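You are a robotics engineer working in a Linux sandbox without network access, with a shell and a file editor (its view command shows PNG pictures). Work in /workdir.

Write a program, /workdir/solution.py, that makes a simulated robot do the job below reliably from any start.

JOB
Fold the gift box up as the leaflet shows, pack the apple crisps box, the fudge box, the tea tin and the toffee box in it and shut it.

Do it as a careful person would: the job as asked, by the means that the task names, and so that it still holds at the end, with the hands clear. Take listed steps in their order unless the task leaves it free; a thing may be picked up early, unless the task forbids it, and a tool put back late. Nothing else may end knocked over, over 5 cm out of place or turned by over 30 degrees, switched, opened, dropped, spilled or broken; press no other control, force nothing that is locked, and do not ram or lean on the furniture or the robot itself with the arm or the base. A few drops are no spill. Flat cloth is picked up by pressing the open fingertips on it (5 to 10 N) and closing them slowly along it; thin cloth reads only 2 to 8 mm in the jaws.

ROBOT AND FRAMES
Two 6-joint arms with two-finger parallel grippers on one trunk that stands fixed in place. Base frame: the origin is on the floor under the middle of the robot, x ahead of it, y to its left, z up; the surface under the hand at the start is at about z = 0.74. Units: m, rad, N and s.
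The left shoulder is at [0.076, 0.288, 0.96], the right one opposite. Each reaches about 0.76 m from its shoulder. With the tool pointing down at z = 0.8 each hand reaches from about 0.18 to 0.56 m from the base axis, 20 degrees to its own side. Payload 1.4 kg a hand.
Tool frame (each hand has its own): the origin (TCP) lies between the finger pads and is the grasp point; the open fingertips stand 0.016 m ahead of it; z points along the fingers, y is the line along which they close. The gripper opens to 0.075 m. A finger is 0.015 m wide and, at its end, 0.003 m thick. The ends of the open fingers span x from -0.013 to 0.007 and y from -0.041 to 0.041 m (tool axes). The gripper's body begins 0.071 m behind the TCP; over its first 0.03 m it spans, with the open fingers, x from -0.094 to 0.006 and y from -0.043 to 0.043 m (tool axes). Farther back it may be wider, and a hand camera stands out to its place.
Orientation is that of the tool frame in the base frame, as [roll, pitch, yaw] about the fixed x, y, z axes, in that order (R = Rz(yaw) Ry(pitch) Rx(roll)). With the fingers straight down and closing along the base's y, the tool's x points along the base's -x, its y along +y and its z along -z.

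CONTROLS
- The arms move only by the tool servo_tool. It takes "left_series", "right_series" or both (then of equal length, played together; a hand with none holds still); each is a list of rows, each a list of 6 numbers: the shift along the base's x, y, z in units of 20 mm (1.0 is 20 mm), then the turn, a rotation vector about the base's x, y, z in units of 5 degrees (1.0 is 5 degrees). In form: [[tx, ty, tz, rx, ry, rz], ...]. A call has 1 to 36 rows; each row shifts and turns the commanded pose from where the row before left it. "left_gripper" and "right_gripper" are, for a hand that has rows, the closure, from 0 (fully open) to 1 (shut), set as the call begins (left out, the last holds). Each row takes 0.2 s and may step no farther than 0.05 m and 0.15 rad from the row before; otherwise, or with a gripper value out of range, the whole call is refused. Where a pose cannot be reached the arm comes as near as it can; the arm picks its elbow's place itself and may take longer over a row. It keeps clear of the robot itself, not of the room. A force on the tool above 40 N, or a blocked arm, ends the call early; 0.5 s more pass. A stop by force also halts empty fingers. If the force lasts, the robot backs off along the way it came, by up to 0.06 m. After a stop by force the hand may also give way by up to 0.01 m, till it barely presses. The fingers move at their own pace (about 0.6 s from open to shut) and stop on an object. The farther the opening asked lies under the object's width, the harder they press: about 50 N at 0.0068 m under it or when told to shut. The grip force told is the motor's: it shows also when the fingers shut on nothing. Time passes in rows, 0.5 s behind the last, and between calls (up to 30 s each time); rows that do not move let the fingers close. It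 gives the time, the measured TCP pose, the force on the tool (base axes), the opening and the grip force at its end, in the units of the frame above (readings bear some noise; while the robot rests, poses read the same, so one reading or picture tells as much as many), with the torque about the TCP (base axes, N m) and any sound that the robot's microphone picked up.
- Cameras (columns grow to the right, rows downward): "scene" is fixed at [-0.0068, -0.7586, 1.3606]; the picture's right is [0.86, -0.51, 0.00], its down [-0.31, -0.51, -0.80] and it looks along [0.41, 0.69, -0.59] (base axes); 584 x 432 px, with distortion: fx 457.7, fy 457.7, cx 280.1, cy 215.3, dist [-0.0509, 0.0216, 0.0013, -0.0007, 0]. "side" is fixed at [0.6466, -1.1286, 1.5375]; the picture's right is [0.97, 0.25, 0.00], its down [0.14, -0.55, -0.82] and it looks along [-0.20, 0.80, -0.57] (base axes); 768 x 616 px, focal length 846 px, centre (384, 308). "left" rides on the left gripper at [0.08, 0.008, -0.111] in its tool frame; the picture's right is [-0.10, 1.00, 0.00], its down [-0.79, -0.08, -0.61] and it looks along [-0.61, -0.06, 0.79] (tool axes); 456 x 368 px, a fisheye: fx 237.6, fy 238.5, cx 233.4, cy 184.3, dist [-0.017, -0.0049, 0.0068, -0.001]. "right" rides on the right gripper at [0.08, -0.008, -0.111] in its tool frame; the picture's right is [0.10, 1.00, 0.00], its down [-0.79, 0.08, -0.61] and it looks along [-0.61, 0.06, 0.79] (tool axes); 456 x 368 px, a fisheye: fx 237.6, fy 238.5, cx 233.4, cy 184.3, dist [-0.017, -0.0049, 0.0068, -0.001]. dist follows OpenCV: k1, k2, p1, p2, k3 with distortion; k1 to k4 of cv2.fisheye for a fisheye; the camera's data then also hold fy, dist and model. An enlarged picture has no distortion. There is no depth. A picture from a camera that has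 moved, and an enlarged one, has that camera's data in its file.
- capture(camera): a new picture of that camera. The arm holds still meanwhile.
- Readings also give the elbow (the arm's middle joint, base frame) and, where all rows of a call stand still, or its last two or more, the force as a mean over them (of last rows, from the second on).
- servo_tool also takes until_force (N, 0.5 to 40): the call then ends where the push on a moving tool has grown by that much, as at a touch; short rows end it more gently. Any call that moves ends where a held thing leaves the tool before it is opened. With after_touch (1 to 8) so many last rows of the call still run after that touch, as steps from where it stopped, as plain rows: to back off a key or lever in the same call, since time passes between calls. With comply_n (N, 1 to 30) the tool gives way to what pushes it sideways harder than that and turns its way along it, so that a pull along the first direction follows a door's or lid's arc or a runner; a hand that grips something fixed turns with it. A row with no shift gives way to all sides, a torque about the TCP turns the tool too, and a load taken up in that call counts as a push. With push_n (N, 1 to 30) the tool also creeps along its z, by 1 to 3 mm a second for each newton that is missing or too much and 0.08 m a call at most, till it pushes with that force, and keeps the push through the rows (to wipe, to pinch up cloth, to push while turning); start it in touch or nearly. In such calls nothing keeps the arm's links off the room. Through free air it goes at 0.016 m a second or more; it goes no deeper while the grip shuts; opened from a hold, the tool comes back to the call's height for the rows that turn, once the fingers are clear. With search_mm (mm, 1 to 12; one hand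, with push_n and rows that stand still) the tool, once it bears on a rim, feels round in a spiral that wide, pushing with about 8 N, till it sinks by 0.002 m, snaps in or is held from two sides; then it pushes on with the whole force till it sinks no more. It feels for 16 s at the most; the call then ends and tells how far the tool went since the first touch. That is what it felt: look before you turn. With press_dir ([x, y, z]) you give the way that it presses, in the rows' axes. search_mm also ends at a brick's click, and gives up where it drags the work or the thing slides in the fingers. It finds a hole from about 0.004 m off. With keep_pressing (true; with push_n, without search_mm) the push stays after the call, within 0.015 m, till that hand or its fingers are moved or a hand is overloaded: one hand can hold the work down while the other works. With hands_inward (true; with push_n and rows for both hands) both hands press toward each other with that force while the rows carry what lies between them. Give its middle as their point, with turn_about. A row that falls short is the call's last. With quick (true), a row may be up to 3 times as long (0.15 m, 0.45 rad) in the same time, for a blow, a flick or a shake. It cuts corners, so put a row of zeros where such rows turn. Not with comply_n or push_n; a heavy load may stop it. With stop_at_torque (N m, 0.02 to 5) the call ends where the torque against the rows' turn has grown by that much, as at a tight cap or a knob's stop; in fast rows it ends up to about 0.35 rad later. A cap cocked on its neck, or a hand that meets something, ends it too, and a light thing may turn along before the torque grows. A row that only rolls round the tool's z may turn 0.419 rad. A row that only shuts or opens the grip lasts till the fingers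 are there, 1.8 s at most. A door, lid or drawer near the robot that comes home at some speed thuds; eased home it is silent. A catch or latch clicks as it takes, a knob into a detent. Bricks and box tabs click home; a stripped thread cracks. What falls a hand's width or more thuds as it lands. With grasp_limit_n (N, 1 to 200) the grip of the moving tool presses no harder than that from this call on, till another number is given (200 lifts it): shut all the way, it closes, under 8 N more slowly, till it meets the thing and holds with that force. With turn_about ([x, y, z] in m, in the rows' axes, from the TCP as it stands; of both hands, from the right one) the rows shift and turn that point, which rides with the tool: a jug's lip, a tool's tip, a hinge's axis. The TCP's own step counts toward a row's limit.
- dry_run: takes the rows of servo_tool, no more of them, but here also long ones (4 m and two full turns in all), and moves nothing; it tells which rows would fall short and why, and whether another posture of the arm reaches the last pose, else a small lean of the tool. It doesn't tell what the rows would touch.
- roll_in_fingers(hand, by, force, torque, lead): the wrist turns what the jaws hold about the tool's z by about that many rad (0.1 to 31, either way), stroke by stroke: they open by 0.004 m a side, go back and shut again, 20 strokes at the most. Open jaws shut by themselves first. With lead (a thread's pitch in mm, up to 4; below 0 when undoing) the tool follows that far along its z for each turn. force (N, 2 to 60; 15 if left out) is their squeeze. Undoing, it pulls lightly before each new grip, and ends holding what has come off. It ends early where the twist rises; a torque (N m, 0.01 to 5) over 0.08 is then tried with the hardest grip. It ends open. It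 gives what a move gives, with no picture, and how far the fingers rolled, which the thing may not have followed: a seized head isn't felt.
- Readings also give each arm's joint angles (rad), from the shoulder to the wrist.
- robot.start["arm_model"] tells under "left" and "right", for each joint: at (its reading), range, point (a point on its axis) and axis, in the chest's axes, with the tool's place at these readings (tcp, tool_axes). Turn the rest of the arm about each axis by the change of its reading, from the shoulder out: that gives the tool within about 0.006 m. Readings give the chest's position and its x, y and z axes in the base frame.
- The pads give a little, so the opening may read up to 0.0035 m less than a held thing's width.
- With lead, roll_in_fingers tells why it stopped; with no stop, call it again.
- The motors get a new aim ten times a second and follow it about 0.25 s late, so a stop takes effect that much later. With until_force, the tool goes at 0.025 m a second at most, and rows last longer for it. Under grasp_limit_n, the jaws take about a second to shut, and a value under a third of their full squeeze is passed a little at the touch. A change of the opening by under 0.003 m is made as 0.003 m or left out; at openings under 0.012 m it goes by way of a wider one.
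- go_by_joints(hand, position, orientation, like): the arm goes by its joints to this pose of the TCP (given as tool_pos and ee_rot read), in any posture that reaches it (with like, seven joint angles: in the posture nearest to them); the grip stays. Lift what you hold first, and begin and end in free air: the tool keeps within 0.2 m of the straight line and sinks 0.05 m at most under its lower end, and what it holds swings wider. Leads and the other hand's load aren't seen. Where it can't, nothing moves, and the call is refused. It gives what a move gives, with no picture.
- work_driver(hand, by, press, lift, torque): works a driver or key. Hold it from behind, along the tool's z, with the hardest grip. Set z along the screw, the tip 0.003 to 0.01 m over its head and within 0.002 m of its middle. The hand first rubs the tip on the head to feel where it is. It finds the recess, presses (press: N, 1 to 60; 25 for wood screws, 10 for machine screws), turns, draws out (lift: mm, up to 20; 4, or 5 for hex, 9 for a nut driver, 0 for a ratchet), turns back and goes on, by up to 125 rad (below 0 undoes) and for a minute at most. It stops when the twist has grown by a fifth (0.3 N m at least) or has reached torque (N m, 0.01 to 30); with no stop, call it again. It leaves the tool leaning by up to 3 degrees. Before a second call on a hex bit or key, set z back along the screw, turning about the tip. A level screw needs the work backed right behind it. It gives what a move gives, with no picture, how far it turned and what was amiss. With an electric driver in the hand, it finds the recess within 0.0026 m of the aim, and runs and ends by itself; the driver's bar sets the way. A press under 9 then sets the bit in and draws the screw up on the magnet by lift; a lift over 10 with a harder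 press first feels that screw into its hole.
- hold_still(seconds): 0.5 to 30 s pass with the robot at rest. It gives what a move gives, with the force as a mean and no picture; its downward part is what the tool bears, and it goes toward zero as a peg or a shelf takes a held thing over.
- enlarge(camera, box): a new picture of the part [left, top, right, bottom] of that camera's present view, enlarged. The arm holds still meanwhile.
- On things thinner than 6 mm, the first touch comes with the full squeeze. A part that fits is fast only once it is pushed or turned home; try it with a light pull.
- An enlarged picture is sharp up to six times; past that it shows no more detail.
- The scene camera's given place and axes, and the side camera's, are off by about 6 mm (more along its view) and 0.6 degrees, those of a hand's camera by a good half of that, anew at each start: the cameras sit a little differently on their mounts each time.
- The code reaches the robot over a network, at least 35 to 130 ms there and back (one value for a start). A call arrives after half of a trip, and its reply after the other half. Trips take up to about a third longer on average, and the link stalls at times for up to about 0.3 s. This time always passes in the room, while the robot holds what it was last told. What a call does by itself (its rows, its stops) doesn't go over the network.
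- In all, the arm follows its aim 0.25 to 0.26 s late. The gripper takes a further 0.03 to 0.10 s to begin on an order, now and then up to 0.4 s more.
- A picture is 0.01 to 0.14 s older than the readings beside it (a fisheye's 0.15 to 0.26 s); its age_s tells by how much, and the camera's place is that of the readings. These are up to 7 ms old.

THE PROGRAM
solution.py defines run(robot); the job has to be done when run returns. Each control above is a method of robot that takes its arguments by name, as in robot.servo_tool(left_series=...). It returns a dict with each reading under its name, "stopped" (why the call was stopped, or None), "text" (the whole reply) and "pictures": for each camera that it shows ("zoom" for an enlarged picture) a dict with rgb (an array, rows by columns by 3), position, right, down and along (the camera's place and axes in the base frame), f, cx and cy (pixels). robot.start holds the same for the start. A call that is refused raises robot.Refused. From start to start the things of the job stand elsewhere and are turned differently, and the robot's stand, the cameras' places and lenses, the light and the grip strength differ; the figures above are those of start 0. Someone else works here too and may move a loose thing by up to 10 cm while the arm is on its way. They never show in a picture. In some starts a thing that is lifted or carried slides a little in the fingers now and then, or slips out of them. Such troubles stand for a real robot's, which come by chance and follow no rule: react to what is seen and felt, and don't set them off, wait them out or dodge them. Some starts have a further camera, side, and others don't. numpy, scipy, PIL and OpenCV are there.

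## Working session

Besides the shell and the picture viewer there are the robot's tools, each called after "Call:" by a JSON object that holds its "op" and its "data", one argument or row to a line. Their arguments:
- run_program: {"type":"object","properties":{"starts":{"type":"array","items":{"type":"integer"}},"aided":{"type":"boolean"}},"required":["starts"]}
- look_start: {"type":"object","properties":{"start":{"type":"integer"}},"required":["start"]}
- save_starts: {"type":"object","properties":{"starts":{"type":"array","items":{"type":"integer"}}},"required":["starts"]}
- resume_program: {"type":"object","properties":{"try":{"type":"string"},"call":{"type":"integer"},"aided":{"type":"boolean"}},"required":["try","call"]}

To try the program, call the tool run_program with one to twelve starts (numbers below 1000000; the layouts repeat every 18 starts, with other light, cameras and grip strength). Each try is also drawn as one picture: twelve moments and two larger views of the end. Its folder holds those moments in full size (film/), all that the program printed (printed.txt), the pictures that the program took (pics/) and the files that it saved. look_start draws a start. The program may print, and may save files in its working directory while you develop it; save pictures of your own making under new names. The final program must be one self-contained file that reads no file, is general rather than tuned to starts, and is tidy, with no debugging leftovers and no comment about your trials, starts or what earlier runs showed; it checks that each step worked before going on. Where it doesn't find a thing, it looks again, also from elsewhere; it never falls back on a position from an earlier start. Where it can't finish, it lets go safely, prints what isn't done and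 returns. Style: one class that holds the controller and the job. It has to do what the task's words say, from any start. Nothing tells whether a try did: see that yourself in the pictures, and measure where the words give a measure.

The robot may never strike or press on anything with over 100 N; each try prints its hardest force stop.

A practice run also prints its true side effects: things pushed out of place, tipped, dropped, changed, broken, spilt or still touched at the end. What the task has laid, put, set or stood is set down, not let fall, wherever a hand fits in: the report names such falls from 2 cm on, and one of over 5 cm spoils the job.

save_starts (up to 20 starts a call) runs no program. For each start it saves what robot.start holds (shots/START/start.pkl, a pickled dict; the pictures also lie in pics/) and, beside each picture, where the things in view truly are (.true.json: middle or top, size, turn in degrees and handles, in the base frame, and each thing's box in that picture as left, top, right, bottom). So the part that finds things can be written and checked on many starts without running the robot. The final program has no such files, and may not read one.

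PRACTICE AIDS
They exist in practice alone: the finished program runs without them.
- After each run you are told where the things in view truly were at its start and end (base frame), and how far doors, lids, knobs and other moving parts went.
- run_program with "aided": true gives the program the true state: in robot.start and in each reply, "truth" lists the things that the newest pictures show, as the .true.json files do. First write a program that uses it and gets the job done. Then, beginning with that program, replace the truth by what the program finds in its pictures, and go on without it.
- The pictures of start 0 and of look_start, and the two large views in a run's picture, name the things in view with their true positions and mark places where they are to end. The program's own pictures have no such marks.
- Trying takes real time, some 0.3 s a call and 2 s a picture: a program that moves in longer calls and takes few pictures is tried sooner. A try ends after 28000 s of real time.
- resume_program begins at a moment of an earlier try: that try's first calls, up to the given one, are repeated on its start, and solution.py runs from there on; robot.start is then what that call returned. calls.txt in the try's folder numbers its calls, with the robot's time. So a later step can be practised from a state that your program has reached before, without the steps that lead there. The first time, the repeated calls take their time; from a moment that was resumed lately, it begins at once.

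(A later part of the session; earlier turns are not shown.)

```bash
cd /workdir; cat src/p2_vision.py src/p3_survey.py
```

```text
    # ---------------------------------------------------------------- cameras

    def look(self, camera):
        self.reply = self.robot.hold_still(seconds=0.5)
        return self.view(camera, self.robot.capture(camera=camera)['pictures'][camera])

    def view(self, camera, picture):
        """A picture just taken, white-balanced, with the camera's place as the robot gives it."""
        view = dict(picture, camera=camera)
        place = np.array(view['position']) * 1000 - TABLE
        axes = np.array([view['right'], view['down'], view['along']]).T
        if camera in SIDE:
            tip, tool = view['reading'] = self.reading(camera)
            place, axes = tool.T @ (place - tip), tool.T @ axes
        view['mount'] = place, axes
        colour = cv2.GaussianBlur(view['rgb'].astype(np.float32), (0, 0), 0.7) + 8
        light = colour.mean(axis=2)
        grey = (colour.min(axis=2) > 0.75 * colour.max(axis=2)) & (light > 70) & (light < 245)
        if grey.any():
            colour /= np.median(colour[grey] / light[grey, None], axis=0)
        rows, columns = np.indices(light.shape)
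        if view.get('model') == 'fisheye':
            light[np.hypot(columns - view['cx'], rows - view['cy']) > view['f']] = 0
        view.update(colour=colour, light=light, tint=np.log(colour[..., 0] / colour[..., 2]))
        return view

    def eye(self, view, errors=None):
        """The true pose of the camera that took a picture."""
        place, axes = view['mount']
        if view['camera'] not in SIDE:
            errors = self.scene_error if errors is None else errors
            return place + errors[:3], spin(errors[3:]) @ axes
        errors = self.errors[view['camera']] if errors is None else errors
        tip, tool = self.truly(view['camera'], view['reading'], errors)
        return tip + tool @ (place + errors[12:15]), tool @ spin(errors[15:]) @ axes

    @staticmethod
    def project(view, eye, points):
        x, y, z = np.moveaxis((points - eye[0]) @ eye[1], -1, 0)
        if view.get('model') == 'fisheye':
            radius = np.hypot(x, y) + 1e-9
            angle = np.arctan2(radius, z)
            scale = angle * np.polyval([*view['dist'][::-1], 1], np.minimum(angle, 1.3) ** 2) / radius
            x, y = x * scale, y * scale
        else:
            k1, k2, p1, p2, k3 = view.get('dist', np.zeros(5))
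            x, y = x / np.maximum(z, 1), y / np.maximum(z, 1)
            square = np.minimum(x * x + y * y, 1)
            scale = 1 + square * (k1 + square * (k2 + square * k3)) + 2 * p1 * y + 2 * p2 * x
            x, y = x * scale + p2 * square, y * scale + p1 * square
        return np.stack([view['cx'] + view['f'] * x, view['cy'] + view.get('fy', view['f']) * y], -1) - 0.5

    @staticmethod
    def sample(picture, pixels):
        return map_coordinates(picture, [pixels[..., 1], pixels[..., 0]], order=1)

    # ---------------------------------------------------------------- finding the box

    @staticmethod
    def frames(box, folds):
        """For each half panel, the matrix and shift that take it from the flat blank into the world."""
        heading, halves = turn(Z, box[2]), []
        for side in (1, -1):
            frames = {}
            for name, (parent, point, axis, _) in PANELS.items():
                if parent is None:
                    frames[name] = heading * [1, side, 1], np.r_[box[:2], 0]
                    continue
                matrix, shift = frames[parent]
                fold = turn(axis, folds.get(name if name in ACROSS else (name, side), 0))
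                crease = np.r_[point, CARD / 2]
                frames[name] = matrix @ fold, shift + matrix @ (crease - fold @ crease)
            halves += frames.values()
        return np.array([half[0] for half in halves]), np.array([half[1] for half in halves])

    @staticmethod
    def placed(frames, halves, points):
        return np.einsum('nij,nj->ni', frames[0][halves], points) + frames[1][halves]

    @staticmethod
    def silhouette(shape, *faces):
        mask = np.zeros(shape, np.uint8)
        for face in faces:
            for half in range(2 * len(PANELS)):
                cv2.fillPoly(mask, [np.int32(np.clip(face[RIM_HALF == half], -2000, 2000) * 8)], 1, shift=3)
        return mask

    def search(self, views, yaws):
        """Roughly where the box is, by sliding its outline over plan views of the table."""
        cell, reach = 6, 64
        grid = np.stack(np.meshgrid(np.arange(0, 900, cell), np.arange(-600, 600, cell), [0]), -1)[:, :, 0]
        scores = np.zeros((len(yaws),) + grid.shape[:2])
        for view in views:
            eye = self.eye(view)
            pixels = self.project(view, eye, grid)
            tint, lit = self.sample(view['tint'], pixels), self.sample(view['light'], pixels) > 60
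            green = self.sample(np.log(view['colour'][..., 1] / view['colour'][..., 2]), pixels)
            card = (tint > 0.22) & (green > 0.45 * tint) & (green < 0.9 * tint)
            plan = np.float32(lit * (1.0 * card - (np.abs(tint) < 0.15)))
            for score, yaw in zip(scores, yaws):
                rim = self.placed(self.frames([*self.box[:2], yaw], self.folds), RIM_HALF, RIM) - eye[0]
                shadow = eye[0] + rim * eye[0][2] / np.maximum(-rim[:, 2:], 20)
                mask = self.silhouette((2 * reach + 1,) * 2, (shadow[:, :2] - self.box[:2]) / cell + reach)
                pattern = np.float32(2.0 * mask - cv2.dilate(mask, np.ones((13, 13))))
                score += cv2.filter2D(plan, -1, pattern, borderType=cv2.BORDER_CONSTANT)
        best, row, column = np.unravel_index(scores.argmax(), scores.shape)
        return np.r_[grid[row, column, :2], yaws[best]].astype(float)

    def edges(self, view, eye, frames, reach):
        """Points of the box's outline, their outward normals and the card's edge as seen near each."""
        low, high, ahead = (self.project(view, eye, self.placed(frames, RIM_HALF, RIM + shift))
                            for shift in (0, Z * CARD, RIM_ALONG))
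        mask = np.float32(self.silhouette(view['light'].shape, low, high))
        normal = (ahead - low)[:, ::-1] * [1, -1]
        length = np.linalg.norm(normal, axis=1, keepdims=True) + 1e-9
        normal /= length
        normal[self.sample(mask, (low + high) / 2 + normal * 5) > 0.5] *= -1
        upper = np.sum((high - low) * normal, axis=1, keepdims=True) > 0
        pixels = np.where(upper, high, low)
        free = self.sample(mask, pixels[:, None] + normal[:, None] * [[2], [4], [7]]).max(axis=1) < 0.5
        steps = np.arange(-reach - 2, reach + 2.01, 0.5)
        line = pixels[:, None] + normal[:, None] * steps[:, None]
        tint, light = self.sample(view['tint'], line), self.sample(view['light'], line)
        lit = (light[:, 8:] > 0.6 * light[:, :-8]) & (light[:, :-8] > 40)
        drop = (0.3 * (tint[:, :-8] - tint[:, 8:]) + tint[:, 2:-6] - tint[:, 6:-2]) * lit
        drop *= np.abs(tint[:, 8:]) < 0.6 * tint[:, :-8]
        best = np.clip(drop.argmax(axis=1), 1, drop.shape[1] - 2)
        before, peak, after = (drop[np.arange(len(best)), best + step] for step in (-1, 0, 1))
        offset = steps[4:-4][best] + 0.25 * (before - after) / (before - 2 * peak + after - 1e-9)
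        usable = free & RIM_STRAIGHT & (length[:, 0] > 0.15)
        found = usable & (peak > 0.17) & (peak >= before) & (peak >= after)
        seen = pixels + normal * offset[:, None]
        return RIM_HALF[found], (RIM + upper * Z * CARD)[found], normal[found], seen[found]

    def align(self, views, box, start, spread, eye_spread, loose=()):
        """Fit the box's place, the loose folds and the cameras' poses to the edges in the pictures.

        Returns them with the number of edge points that agree and the covariance of the fit."""
        eyes = [self.eye(view) for view in views]
        spreads = np.r_[spread, [12] * len(loose), np.tile(np.repeat(eye_spread, 3), len(views))]

        def unpack(values):
            change = values * spreads
            folds = {**start, **{key: start.get(key, 0) + more for key, more in zip(loose, change[3:])}}
            moved = [(eye[0] + error[:3], spin(error[3:]) @ eye[1])
                     for eye, error in zip(eyes, change[3 + len(loose):].reshape(-1, 6))]
            return box + change[:3], folds, moved

        def misses(values):
            place, folds, moved = unpack(values)
            frames = self.frames(place, folds)
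            return np.concatenate([np.sum((self.project(view, eye, self.placed(frames, halves, points)) - seen)
                                          * normal, axis=1)
                                   for view, eye, (halves, points, normal, seen) in zip(views, moved, marks)])

        values = np.zeros(len(spreads))
        for reach in (24, 16, 10, 6, 4, 3, 3):
            place, folds, moved = unpack(values)
            marks = [self.edges(view, eye, self.frames(place, folds), reach) for view, eye in zip(views, moved)]
            miss = left = misses(values)
            slopes = np.array([misses(values + nudge) - miss for nudge in np.eye(len(values)) * 0.01]) / 0.01
            for scale in np.geomspace(reach / 2, max(0.6, reach / 8), 8):
                weighted = slopes / (1 + (left / scale) ** 2) / (2.5 * scale) ** 2
                covariance = np.linalg.inv(weighted @ slopes.T + np.eye(len(values)))
                step = -covariance @ (weighted @ miss + values)
                left = miss + step @ slopes
            values = values + step
        return (*unpack(values), int(np.sum(np.abs(left) < 1)), covariance * np.outer(spreads, spreads))

    def resect(self, view):
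        """Find the camera's pose in the box's frame from the flat blank. Returns whether enough of it shows."""
        box = self.search([view], self.box[2] + np.arange(-16, 17, 2))
        _, _, ((place, axes),), count, covariance = self.align([view], box, {}, [0.001] * 3, [30, 0.1])
        heading = turn(Z, box[2])
        view['seen from'] = heading.T @ (place - np.r_[box[:2], 0]), heading.T @ axes
        floor = np.diag(np.repeat([0.8, 0.003], 3) ** 2)
        view['weight'] = np.linalg.cholesky(np.linalg.inv(covariance[3:, 3:] / 2 + floor)).T
        return count > 100

    def adjust(self, views):
        """Fit the arms' and cameras' errors and the box's place to resected views. Returns each one's misfit."""
        spreads = np.r_[ARM_ERRORS, ARM_ERRORS, SCENE_ERRORS, 100, 100, 20]

        def unpack(values):
            left, right, scene, box = np.split(values * spreads, [18, 36, 42])
            return {'left': left, 'right': right, 'scene': scene}, self.box + box

        def misses(values):
            errors, box = unpack(values)
            heading, rows = turn(Z, box[2]), []
            for view in views:
                place, axes = self.eye(view, errors[view['camera']])
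                seen = np.r_[box[:2], 0] + heading @ view['seen from'][0], heading @ view['seen from'][1]
                rows.append(view['weight'] @ np.r_[seen[0] - place, between(axes, seen[1])])
            return np.concatenate(rows + [values])

        fit = least_squares(misses, np.zeros(len(spreads)), loss='soft_l1', f_scale=2.5, ftol=1e-4)
        errors, self.box = unpack(fit.x)
        self.scene_error = errors.pop('scene')
        self.errors = errors
        return np.linalg.norm(fit.fun[:-len(spreads)].reshape(-1, 6), axis=1)

    # ---------------------------------------------------------------- finding the items

    @staticmethod
    def coloured(view, name):
        """The pixels that have an item's colour."""
        _, (low, high), strong = ITEMS[name]
        hue, saturation, _ = np.moveaxis(cv2.cvtColor(view['colour'] / 255, cv2.COLOR_RGB2HSV), -1, 0)
        mask = np.uint8(((hue - low) % 360 < high - low) & (saturation > strong) & (view['light'] > 25))
        return cv2.morphologyEx(mask, cv2.MORPH_CLOSE, np.ones((3, 3)))

    def spot(self, view, name):
        """An item's x, y and heading in a picture, and the misfit of its outline as a share of its size."""
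        size, mask = ITEMS[name][0], self.coloured(view, name)
        eye, directions = self.eye(view), arc(np.arange(0, 360, 15))
        grid = np.mgrid[100:850:10, -700:700:10, 15:16].reshape(3, -1).T
        pixels = self.project(view, eye, grid)

        def misses(values):
            corners = (CUBE * size) @ turn(Z, values[2]).T + [values[0], values[1], 0]
            return np.r_[(self.project(view, eye, corners) @ directions).max(axis=0) + values[3] - extent, values[3]]

        best = None, np.inf
        for contour in cv2.findContours(mask, cv2.RETR_EXTERNAL, cv2.CHAIN_APPROX_NONE)[0]:
            if cv2.contourArea(cv2.convexHull(contour)) < 40:
                continue
            extent = (contour[:, 0] @ directions).max(axis=0) + 0.5
            distance = np.linalg.norm(pixels - contour[:, 0].mean(axis=0), axis=1)
            x, y, _ = grid[distance.argmin()]
            if distance.min() > 12 or abs(misses([x, y, 0, 0]).mean()) > 0.7 * extent.mean():
                continue
            fit = min((least_squares(misses, [x, y, heading, 0], max_nfev=15) for heading in (0, 45, 90, 135)),
                      key=lambda trial: trial.cost)
            misfit = np.sqrt(np.mean(fit.fun ** 2)) / extent.mean()
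            if misfit < best[1]:
                best = fit.x[:3], misfit
        return best

    # ---------------------------------------------------------------- getting about and looking round

    @staticmethod
    def raised(pose, height):
        """The pose, lifted till all of the hand is above that height."""
        return shifted(pose, Z * max(0, height - (pose[0] + HULL @ pose[1].T)[:, 2].min()))

    def approach(self, hand, pose, gap=None, height=90):
        """Go up, across above the height, and down to a pose in free air."""
        self.travel(hand, self.raised(self.aim(hand), height), self.raised(pose, height), pose, gap=gap)

    def rest(self, hand, height=90):
        self.approach(hand, (np.array([310, 370 * SIDE[hand], 190.0]), tilt()), height=height)

    def survey(self):
        """Find the blank, calibrate both arms and the cameras against it, and find the items."""
        views = [self.view(*shot) for shot in self.robot.start['pictures'].items()]
        self.box = self.search(views, np.arange(-48, 49, 3))
        for hand in SIDE:
            self.rest(hand)
        for _ in range(3):
            views = []
            for hand, side in SIDE.items():
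                for body, back, left, height, u in CALIBRATION_POSES:
                    tool = tilt(body * side, back, left * side)
                    target = np.clip(self.world([u, 0, 0]), [0, -80, 0], [440, 80, 0])
                    tip = np.maximum(target + tool[:, 2] * height / tool[2, 2], [270, -np.inf, 0])
                    self.travel(hand, (tip, tool), gap=FULL_GAP)
                    views.append(self.look(hand))
                self.rest(hand)
            views = [view for view in views + [self.look('scene')] if self.resect(view)]
            if len(views) > 18 and np.percentile(self.adjust(views), 85) < 4.5:
                break
            self.box = self.search([self.look(camera) for camera in ('scene', *SIDE)], np.arange(-60, 61, 3))
        else:
            raise RuntimeError('the blank was not found')
        self.first_place = self.box.copy()
        for name in ITEMS:
            if self.sight(name, views) > 0.1:
                self.scout(name)

    def locate(self, *cameras, loose=(), maybe=()):
        """Find the box anew, and the angles of the loose folds, from where these cameras now are.

        Other states that the folds may be in are tried as well."""
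        def best(boxes):
            starts = [{**self.folds, **{key: self.folds.get(key, 0) + more for key in loose}}
                      for more in ((0, -14, 14, -28) if loose else (0,))] + [{**self.folds, **state} for state in maybe]
            return max((self.align(views, box, start, [10, 10, 4], [1, 0.003], loose)
                        for box in boxes for start in starts), key=lambda trial: trial[3])

        views = [self.look(camera) for camera in cameras]
        fit = best([self.box])
        if fit[3] < 85:
            views += [self.look(camera) for camera in ('scene', *SIDE) if camera not in cameras]
            fit = best([self.box, self.search(views, self.box[2] + np.arange(-30, 31, 3))])
            self.require(fit[3] > 70, 'the box was lost from view')
        #D self.report(views, fit, loose)
        self.box, self.folds = fit[:2]

    def sight(self, name, views):
        """Note where an item shows best in these pictures. Returns the misfit."""
        place, misfit = min((self.spot(view, name) for view in views), key=lambda found: found[1])
        if misfit < 0.14:
            self.items[name] = place
        return misfit

    def scout(self, name):
        """Look for an item all over the table, from one place after another."""
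        views = [self.look('scene')]
        for hand, side in SIDE.items():
            for x, y, body, back, left in ((330, 380, 0, 0, 0), (450, 380, 0, -30, 0), (360, 280, -75, -10, 25)):
                if self.sight(name, views) > 0.08:
                    pose = np.array([x, y * side, 230.0]), tilt(body * side, back, left * side)
                    self.approach(hand, pose, FULL_GAP)
                    views.append(self.look(hand))
            self.rest(hand)
        self.require(self.sight(name, views) < 0.14, 'the %s was not found' % name)
```

```bash
cd /workdir; cat src/p4_items.py src/p5_walls.py
```

```text
    # ---------------------------------------------------------------- the items

    def hand_for(self, name):
        place = np.r_[self.items[name][:2], 0]
        return 'left' if place[1] + self.local(place)[1] > 0 else 'right'

    def grasp(self, hand, name):
        """The most upright pose in reach that has the jaws round an item's long sides, and how awkward it is."""
        x, y, heading = self.items[name]
        inward = np.degrees(np.arctan2(y - SHOULDER[hand][1], x)) - 30 * SIDE[hand]
        options = itertools.product((0, 180), (0, -15, 15, -28, 28), range(-56, 57, 8), range(-36, 37, 9), (0, -16, 16))
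        costs = {(flip + twist, back, left, along): abs(back) / 45 + (twist / 20) ** 2 + (left / 12) ** 2
                 + abs(along) / 20 + 0.05 * (1 - cos(heading + flip - inward))
                 for flip, twist, back, left, along in options}
        for (twist, back, left, along), cost in sorted(costs.items(), key=lambda option: option[1]):
            tip = np.r_[[x, y] + arc(heading) * along, max(4, ITEMS[name][0][2] - 16 - 9 * min(cost, 1))]
            pose = tip, turn(Z, heading + twist) @ tilt(0, back, left)
            if (tip + HULL @ pose[1].T)[HULL[:, 2] < 0, 2].min() > 10 and self.room(hand, pose).min() > 0:
                return pose, cost
        raise RuntimeError('the %s is out of reach' % name)

    def pick(self, hand, name):
        """Close in on an item by sight, grip it and lift it. Returns the hand's pose in the item's frame."""
        near = False
        for _ in range(12):
            expected = self.items[name]
            self.approach(hand, backed(self.grasp(hand, name)[0], 45 if near else 120), FULL_GAP, height=45)
            misfit = self.sight(name, [self.look(hand)])
            if not near and misfit > 0.14:
                self.scout(name)
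            if not (near and misfit < 0.08 and np.linalg.norm((self.items[name] - expected)[:2]) < 15):
                near = misfit < 0.1
                continue
            pose, awkward = self.grasp(hand, name)
            self.move(hand, [backed(pose, 35)] * 2)
            self.settle(hand, pose)
            self.grip(hand, 0, rows=7, squeeze=ITEM_SQUEEZE)
            if self.holds(hand, name) and self.sight(name, [self.look(hand)]) < 0.14:
                tip, tool = self.pose(hand)
                heading = turn(Z, self.items[name][2])
                offset = heading.T @ (tip - np.r_[self.items[name][:2], 0])
                if abs(offset[0]) < (32 if awkward > 0.8 else 14) and offset[2] < pose[0][2] + 10:
                    self.travel(hand, backed(pose, -45 / pose[1][2, 2]))
                    return offset * [1, 0, 1], heading.T @ tool
            self.grip(hand, FULL_GAP)
            self.move(hand, [backed(pose, 60)])
            near = False
        raise RuntimeError('the %s could not be picked up' % name)

    def holds(self, hand, name):
        return -5 < self.gap(hand) - ITEMS[name][0][1] < 13

    def park(self, name):
        """Set an item down at the side, clear of the folding and easy to take again."""
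        for _ in range(4):
            hand = self.hand_for(name)
            if abs(self.items[name][1]) > 420 and self.grasp(hand, name)[1] < 0.3:
                return
            offset, tool = self.pick(hand, name)
            rim = self.placed(self.frames(self.box, self.folds), RIM_HALF, RIM)[:, :2]
            others = np.array([place[:2] for other, place in self.items.items() if other != name])
            options = []
            for x in np.arange(max(300, self.first_place[0] - 60), 521, 15):
                for y, heading in itertools.product((445, 475), (-55, -30, 0, 125, 150, 180)):
                    place = np.array([x, y * SIDE[hand], heading * SIDE[hand]])
                    pose = np.r_[place[:2], 0] + turn(Z, place[2]) @ offset, turn(Z, place[2]) @ tool
                    space = min(np.linalg.norm(rim - place[:2], axis=1).min() + 30,
                                np.linalg.norm(others - place[:2], axis=1).min(), 105)
                    strain = max(0, -self.room(hand, pose).min())
                    options.append((x / 50 + y / 100 - space + 300 * strain + cos(2 * heading), place, pose))
            _, place, pose = min(options, key=lambda option: option[0])
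            self.travel(hand, shifted(pose, Z * 45))
            if self.holds(hand, name):
                self.move(hand, [shifted(pose, Z * 10), shifted(pose, -Z), shifted(pose, -Z)])
                self.grip(hand, FULL_GAP)
                self.items[name] = place
            self.travel(hand, backed(self.aim(hand), 110), gap=FULL_GAP)
            if self.sight(name, [self.look(hand)]) > 0.1:
                self.scout(name)
        self.require(abs(self.items[name][1]) > 400, 'the %s could not be set aside' % name)

    def clear_table(self):
        for hand, side in SIDE.items():
            names = [name for name in ITEMS if self.hand_for(name) == hand]
            for name in sorted(names, key=lambda name: np.linalg.norm(self.items[name][:2] - [400, 450 * side])):
                self.park(name)
            self.rest(hand)

    # ---------------------------------------------------------------- holding the box

    def within_reach(self, hand, point, body, back, left=0):
        """The orientation, leant toward the robot by as much as it takes to reach the point."""
        while back > -36 and self.room(hand, self.at(point, tilt(body, back, left)))[12] < 0.05:
            back -= 3
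        return tilt(body, back, left)

    def hold(self, hand, point, orientation, force=(0, 0, -15), look=True):
        """Press the shut fingertips on the card."""
        self.approach(hand, backed(self.at(point, orientation), 125), FULL_GAP if look else 0)
        if look:
            self.locate(hand)
        pose = self.at(point, orientation)
        way = [backed(pose, 125), backed(pose, 10), pose, pose]
        self.move(hand, way + [self.loaded(hand, pose, force)] * 3, 0, squeeze=200)

    def unhold(self, hand):
        pose = self.pose(hand)
        self.move(hand, [pose, pose, backed(pose, 110)])

    # ---------------------------------------------------------------- back ears and back wall

    def crease_back_ear(self, hand):
        """Lift a flat ear by the friction of one pad on its edge, get under it and lay it right over."""
        side, holder = SIDE[hand], OTHER[hand]
        hinge, out = np.array([87, EAR_CREASE * side, 0]), Y * side
        spot = [85, -49 * side, 4]
        self.hold(holder, spot, self.within_reach(holder, spot, 0, -10, -22 * side), look=False)
        tool = self.within_reach(hand, hinge + out * 40, 0, -8, 10 * side)
        pad = fingertip(tool, out, 45)
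        self.approach(hand, self.at(hinge + out * 68 + Z * 110, tool, pad), FULL_GAP)
        self.locate(hand)

        def push(angle, radius, inward=0, onward=0, down=0):
            along, across = out * cos(angle) + Z * sin(angle), Z * cos(angle) - out * sin(angle)
            return self.press(hand, hinge + radius * along, turn(X, -side * max(0, angle - 100) / 12) @ tool,
                              onward * across - inward * along - Z * down, pad)

        self.move(hand, [shifted(push(0, 68), Z * 12)] * 2, 45, step=25)
        self.move(hand, [push(2, 68)] + [push(0, 68, down=6)] * 2 + [push(0, 58, down=3)] * 2
                  + [push(0, EAR_LENGTH, force, down=3.5) for force in (1.7, 3.3, 5, 5)])
        self.move(hand, [push(angle, EAR_LENGTH, 4, 1.5) for angle in range(0, 57, 4)], step=6)
        #D self.peek('ear up')
        self.move(hand, [push(50, 62), push(30, 77), push(3, 71), push(5, EAR_LENGTH)], step=12)
        way = [push(angle, np.interp(angle, [0, 45], [EAR_LENGTH, 42]), 0, 0.5 + angle / 80)
               for angle in range(10, 161, 6)]
        self.move(hand, way + [push(168, 40, 0, 4)] + [push(171, 40, 0, 7)] * 3, step=10)
        #D self.peek('ear over')
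        self.move(hand, [shifted(push(angle, 48), self.axes() @ out * 5) for angle in range(165, 60, -12)]
                  + [push(45, 90), push(60, 125)], step=20)
        self.folds['back ear', side] = 90
        self.unhold(holder)
        self.rest(holder)
        #D self.peek('ear free')

    def ear_pose(self, hand, wall, lean, aside=0):
        """The jaws round the hand's own back ear, with the back wall at that angle."""
        u, z = 34 * arc(wall) + 35 * arc(wall + 90)
        return self.at(BACK_CREASE + [u, (EAR_CREASE + aside) * SIDE[hand], z], tilt(0, lean))

    def ear_lean(self, hand, most):
        """The farthest lean toward the lid at which the hand can take its ear, clear of the wing."""
        wall = self.folds.get('back', 0)
        lean = min(most, 42 - 0.85 * wall)
        while lean > -30 and self.room(hand, self.ear_pose(hand, wall, lean)).min() < 0.02:
            lean -= 3
        return lean

    def take_ear(self, hand, most=24):
        """Pinch the back ear, so that the wall turns as the tool does. Returns whether the ear is in the jaws."""
        pose = self.ear_pose(hand, self.folds.get('back', 0), self.ear_lean(hand, most))
        self.approach(hand, backed(pose, 100), FULL_GAP, height=135)
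        self.locate(hand, loose=['back'] if self.folds.get('back') else [])
        wall, lean = self.folds.get('back', 0), self.ear_lean(hand, most)
        pose = self.ear_pose(hand, wall, lean)
        self.move(hand, [backed(pose, 70)] + [backed(pose, 35)] * 2, 46, step=25)
        self.settle(hand, pose)
        if 1.3 < self.grip(hand, 0, rows=4, squeeze=200) < 5:
            self.ears[hand] = wall, lean
            return True
        self.move(hand, [pose, pose, backed(pose, 70)], 46)
        return False

    def swing(self, hand, goal, place=None, press=2):
        """Turn the back wall by the pinched ear, and then slide the box to another place."""
        (start, lean), origin, way = self.ears[hand], self.box, []

        def pose(wall, force):
            held = self.ear_pose(hand, wall, lean + start - wall)
            moment = np.clip(wall / 60, 0, 0.25) - force * (BACK_CREASE - self.local(held[0]))[0] / 1000
            return self.loaded(hand, held, -Z * force, -Y * moment * (goal >= start and force < 5))

        way += [pose(wall, 2) for wall in np.linspace(start, goal, int(abs(goal - start) / 6) + 2)]
        if place is not None:
            shift = place - origin
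            for share in np.linspace(0, 1, int(max(np.linalg.norm(shift[:2]) / 13, abs(shift[2]) / 3)) + 2):
                self.box = origin + shift * share
                way.append(pose(goal, 1))
        self.require(self.move(hand, way + [pose(goal, press)] * 2), 'the back wall did not turn')
        self.ears[hand], self.folds['back'] = (goal, lean + start - goal), goal
        self.require(self.gap(hand) > 1.3, 'the back ear slipped out of the fingers')

    def leave_ear(self, hand):
        del self.ears[hand]
        pose = self.pose(hand)
        self.move(hand, [pose] * 2, step=20)
        self.grip(hand, 26, rows=1)
        self.move(hand, [shifted(backed(pose, 40), Z * 10), shifted(backed(pose, 80), Z * 40)], step=25)

    def stand_back_ear(self, hand):
        for _ in range(3):
            self.crease_back_ear(hand)
            if self.take_ear(hand, -8):
                return
        raise RuntimeError('a back ear could not be lifted')

    def back_ears(self):
        """Stand both back ears up, and by the first of them pull the blank straight in front of the robot."""
        def strain(hand):
            return max(np.linalg.norm((self.world([87, v * SIDE[hand], 0]) - SHOULDER[who])[:2])
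                       for who, v in ((hand, 150), (OTHER[hand], -50)))

        first = min(SIDE, key=strain)
        self.stand_back_ear(first)
        self.swing(first, 0, np.array([self.first_place[0] - 15, 0, 0]), press=1)
        self.leave_ear(first)
        self.locate(first)
        self.rest(first)
        self.stand_back_ear(OTHER[first])
        self.leave_ear(OTHER[first])

    def hand_over(self, hand):
        """Take the back wall by this hand's ear, and free the other hand."""
        self.require(self.take_ear(hand) or self.take_ear(hand), 'a back ear was missed')
        if OTHER[hand] in self.ears:
            self.leave_ear(OTHER[hand])

    def raise_wall(self, hand, place, press=2):
        """Bring the back wall upright by its ears, hand over hand. Returns the hand that holds it.

        As the lid rises it clears the leaflet, and the box moves out from the robot to its place."""
        for _ in range(6):
            self.hand_over(hand)
            wall, lean = self.ears[hand]
            top = min(93, wall + lean + 44)
            if wall < 30:
                self.swing(hand, min(top, 36), np.minimum(place, [self.first_place[0] + 105, 0, 0]))
            self.swing(hand, top, place if top > 55 else None, press if top == 93 else 2)
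            #D self.peek('stroke')
            if top == 93:
                return hand
            hand = OTHER[hand]
        raise RuntimeError('the back wall could not be raised')

    def back_wall(self):
        """Crease the back wall, so that it stays half up."""
        x = min(self.first_place[0] + 160, 424)
        hand = 'left' if self.tip('left')[1] < -self.tip('right')[1] else 'right'
        for _ in range(2):
            hand = self.raise_wall(hand, np.array([x, -10, np.interp(x, [390, 424], [-10, -20])]))
            self.rest(OTHER[hand], height=130)
            self.swing(hand, 56)
            self.leave_ear(hand)
            self.folds['back'] = 44
            self.locate(hand, loose=['back'])
            if self.folds['back'] > 35:
                return self.rest(hand, height=130)
        raise RuntimeError('the back wall did not stay up')

    # ---------------------------------------------------------------- front wall and front ears

    def straddle(self, span, left):
        """Open the right hand over the front wall. Returns its poses under load, one finger on either side."""
        def pose(angle, on_far, on_near, gap=span - 2):
            tool = turn(Y, angle) @ tilt(90, 0, left)
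            moment = np.cross(turn(Y, angle) @ X * -gap / 1000, -Z * on_near)
            return self.press('right', [span - 123.5, -57, CARD - 7 * sin(left)], tool, -Z * (on_far + on_near),
                              fingertip(tool, X, gap), moment)

        self.approach('right', shifted(pose(-2.3, 0, 0, FULL_GAP), Z * 110), FULL_GAP, height=110)
        self.locate('right', loose=['front'] if 'front' in self.folds else [])
        return pose

    def pry(self):
        """Bite the front wall's edge against the floor and rock the hand, so that the wall comes off the table."""
        pose = self.straddle(67, 0)
        self.settle('right', shifted(pose(-2.3, 0, 0, FULL_GAP), Z * 8))
        self.move('right', [pose(-2.3, 13 * share, 12 * share, FULL_GAP) for share in (0.2, 0.5, 1, 1)])
        self.move('right', [pose(-2.3, 13, 12)] * 3, 0, squeeze=20)
        self.move('right', [pose(angle, 21, -1) for angle in np.linspace(-2, 44, 12)])
        #D self.peek('pried')
        self.grip('right', FULL_GAP, rows=1)
        self.move('right', [shifted(pose(44, 0, 0, FULL_GAP), Z * lift) for lift in (2, 45)], step=20)
        self.folds['front'] = 24

    def front_wall(self):
        """Pry the front wall off the table, pinch it upright and lay it over so that it will stand."""
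        for attempt in range(6):
            self.pry()
            pose = self.straddle(65, -20)
            if self.folds['front'] < 23 - 2 * attempt:
                continue
            self.settle('right', shifted(pose(-2.3, 0, 0, FULL_GAP), Z * 8))
            self.move('right', [pose(-2.3, force, 0, FULL_GAP) for force in (3, 10, 17, 17)])
            for gap in (58, 46, 32, 18, 4):
                self.move('right', [pose(-2, 6 + gap / 5, 0, gap)] * 2, max(gap - 8, 0), squeeze=45)
            #D self.peek('pinched')
            if 1.3 < self.gap('right') < 5:
                break
            self.unhold('right')
        else:
            raise RuntimeError('the front wall could not be lifted')
        self.folds['front'] = 86
        self.box[:2] += self.axes()[:2, 0] * (self.tip('right') - FRONT_CREASE)[0]
        self.hold('left', [16, 2, 4], tilt(-55, 9, 35), (-3, 0, -22), look=False)
        self.overfold()
        self.unhold('left')

    def overfold(self):
        hinge, tool = FRONT_CREASE - Y * 62, tilt(105, -22, -25)
        pad = fingertip(tool, -X, 28)

        def push(angle, force):
            along, onward = Z * sin(angle) - X * cos(angle), Z * cos(angle) + X * sin(angle)
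            return self.press('right', hinge + 45 * along - 2 * onward, tool, force * onward, pad)

        self.move('right', [self.press('right', hinge + 45 * share * (Z * sin(80) - X * cos(80)) - 2 * X,
                                       tilt(90 + 15 * share, -22 * share, -25), 4 * X, pad)
                            for share in np.linspace(0.1, 1, 5)], 28, step=12)
        self.move('right', [push(angle, np.interp(angle, [120, 136, 168], [4.5, 5, 9])) for angle in range(88, 169, 8)]
                  + [push(176, 12)] + [push(176, 16)] * 3)
        #D self.peek('overfolded')
        self.move('right', [push(angle, max(0, angle - 95) / 7) for angle in range(170, 79, -10)]
                  + [self.at(hinge + shift, tool, pad) for shift in ([-18, 0, 50], [-22, 0, 90])], step=20)
        self.folds.update({('front ear', side): -38 for side in (1, -1)})
        self.rest('right')
        #D self.peek('front wall')

    def tuck_front_ear(self, hand):
        """Sweep the ear round with one finger and squeeze it on to the front wall."""
        side = SIDE[hand]

        def push(angle, gap, force=1):
            tool = tilt(-90 * side, np.interp(angle, [-55, 30], [12, 0]), 22 * side)
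            v, u = np.interp(angle, [90, 150], [43, 37]) * arc(angle)
            point = [u - 65 - 4 * max(0, cos(angle)), side * (EAR_CREASE + v), 43]
            onward = X * cos(angle) - Y * side * sin(angle)
            return self.press(hand, point, tool, force * (angle < 125) * onward, fingertip(tool, X, gap) - 9 * X)

        for _ in range(3):
            self.approach(hand, shifted(push(-55, 45, 0), Z * 80), FULL_GAP, height=120)
            self.locate(hand)
            self.move(hand, [shifted(push(-55, 45, 0), Z * 40)] * 2, 45, step=25)
            self.move(hand, [push(-55, 45, 0)] * 2 + [push(angle, 45) for angle in range(-45, 106, 10)])
            self.move(hand, [push(120, 34), push(130, 34)], 34)
            self.move(hand, [push(150, 18), push(178, 3), push(178, 3)], 0, squeeze=200)
            doubled = 3.4 < self.gap(hand) < 12
            #D self.peek('tucked')
            self.move(hand, [shifted(push(130, 34, 0), Z * lift) for lift in (0, 20, 50)], 34)
            if doubled:
                self.folds['front ear', side] = 91
                return
        raise RuntimeError('a front ear could not be folded in')

    def front_ears(self):
        """Each hand folds its own front ear in, while the other holds the floor down."""
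        for hand in 'right', 'left':
            side = SIDE[OTHER[hand]]
            self.hold(OTHER[hand], [0, 50 * side, 4], tilt(0, -20, 14 * side), (0, 0, -22), look=False)
            self.tuck_front_ear(hand)
            self.unhold(OTHER[hand])
```

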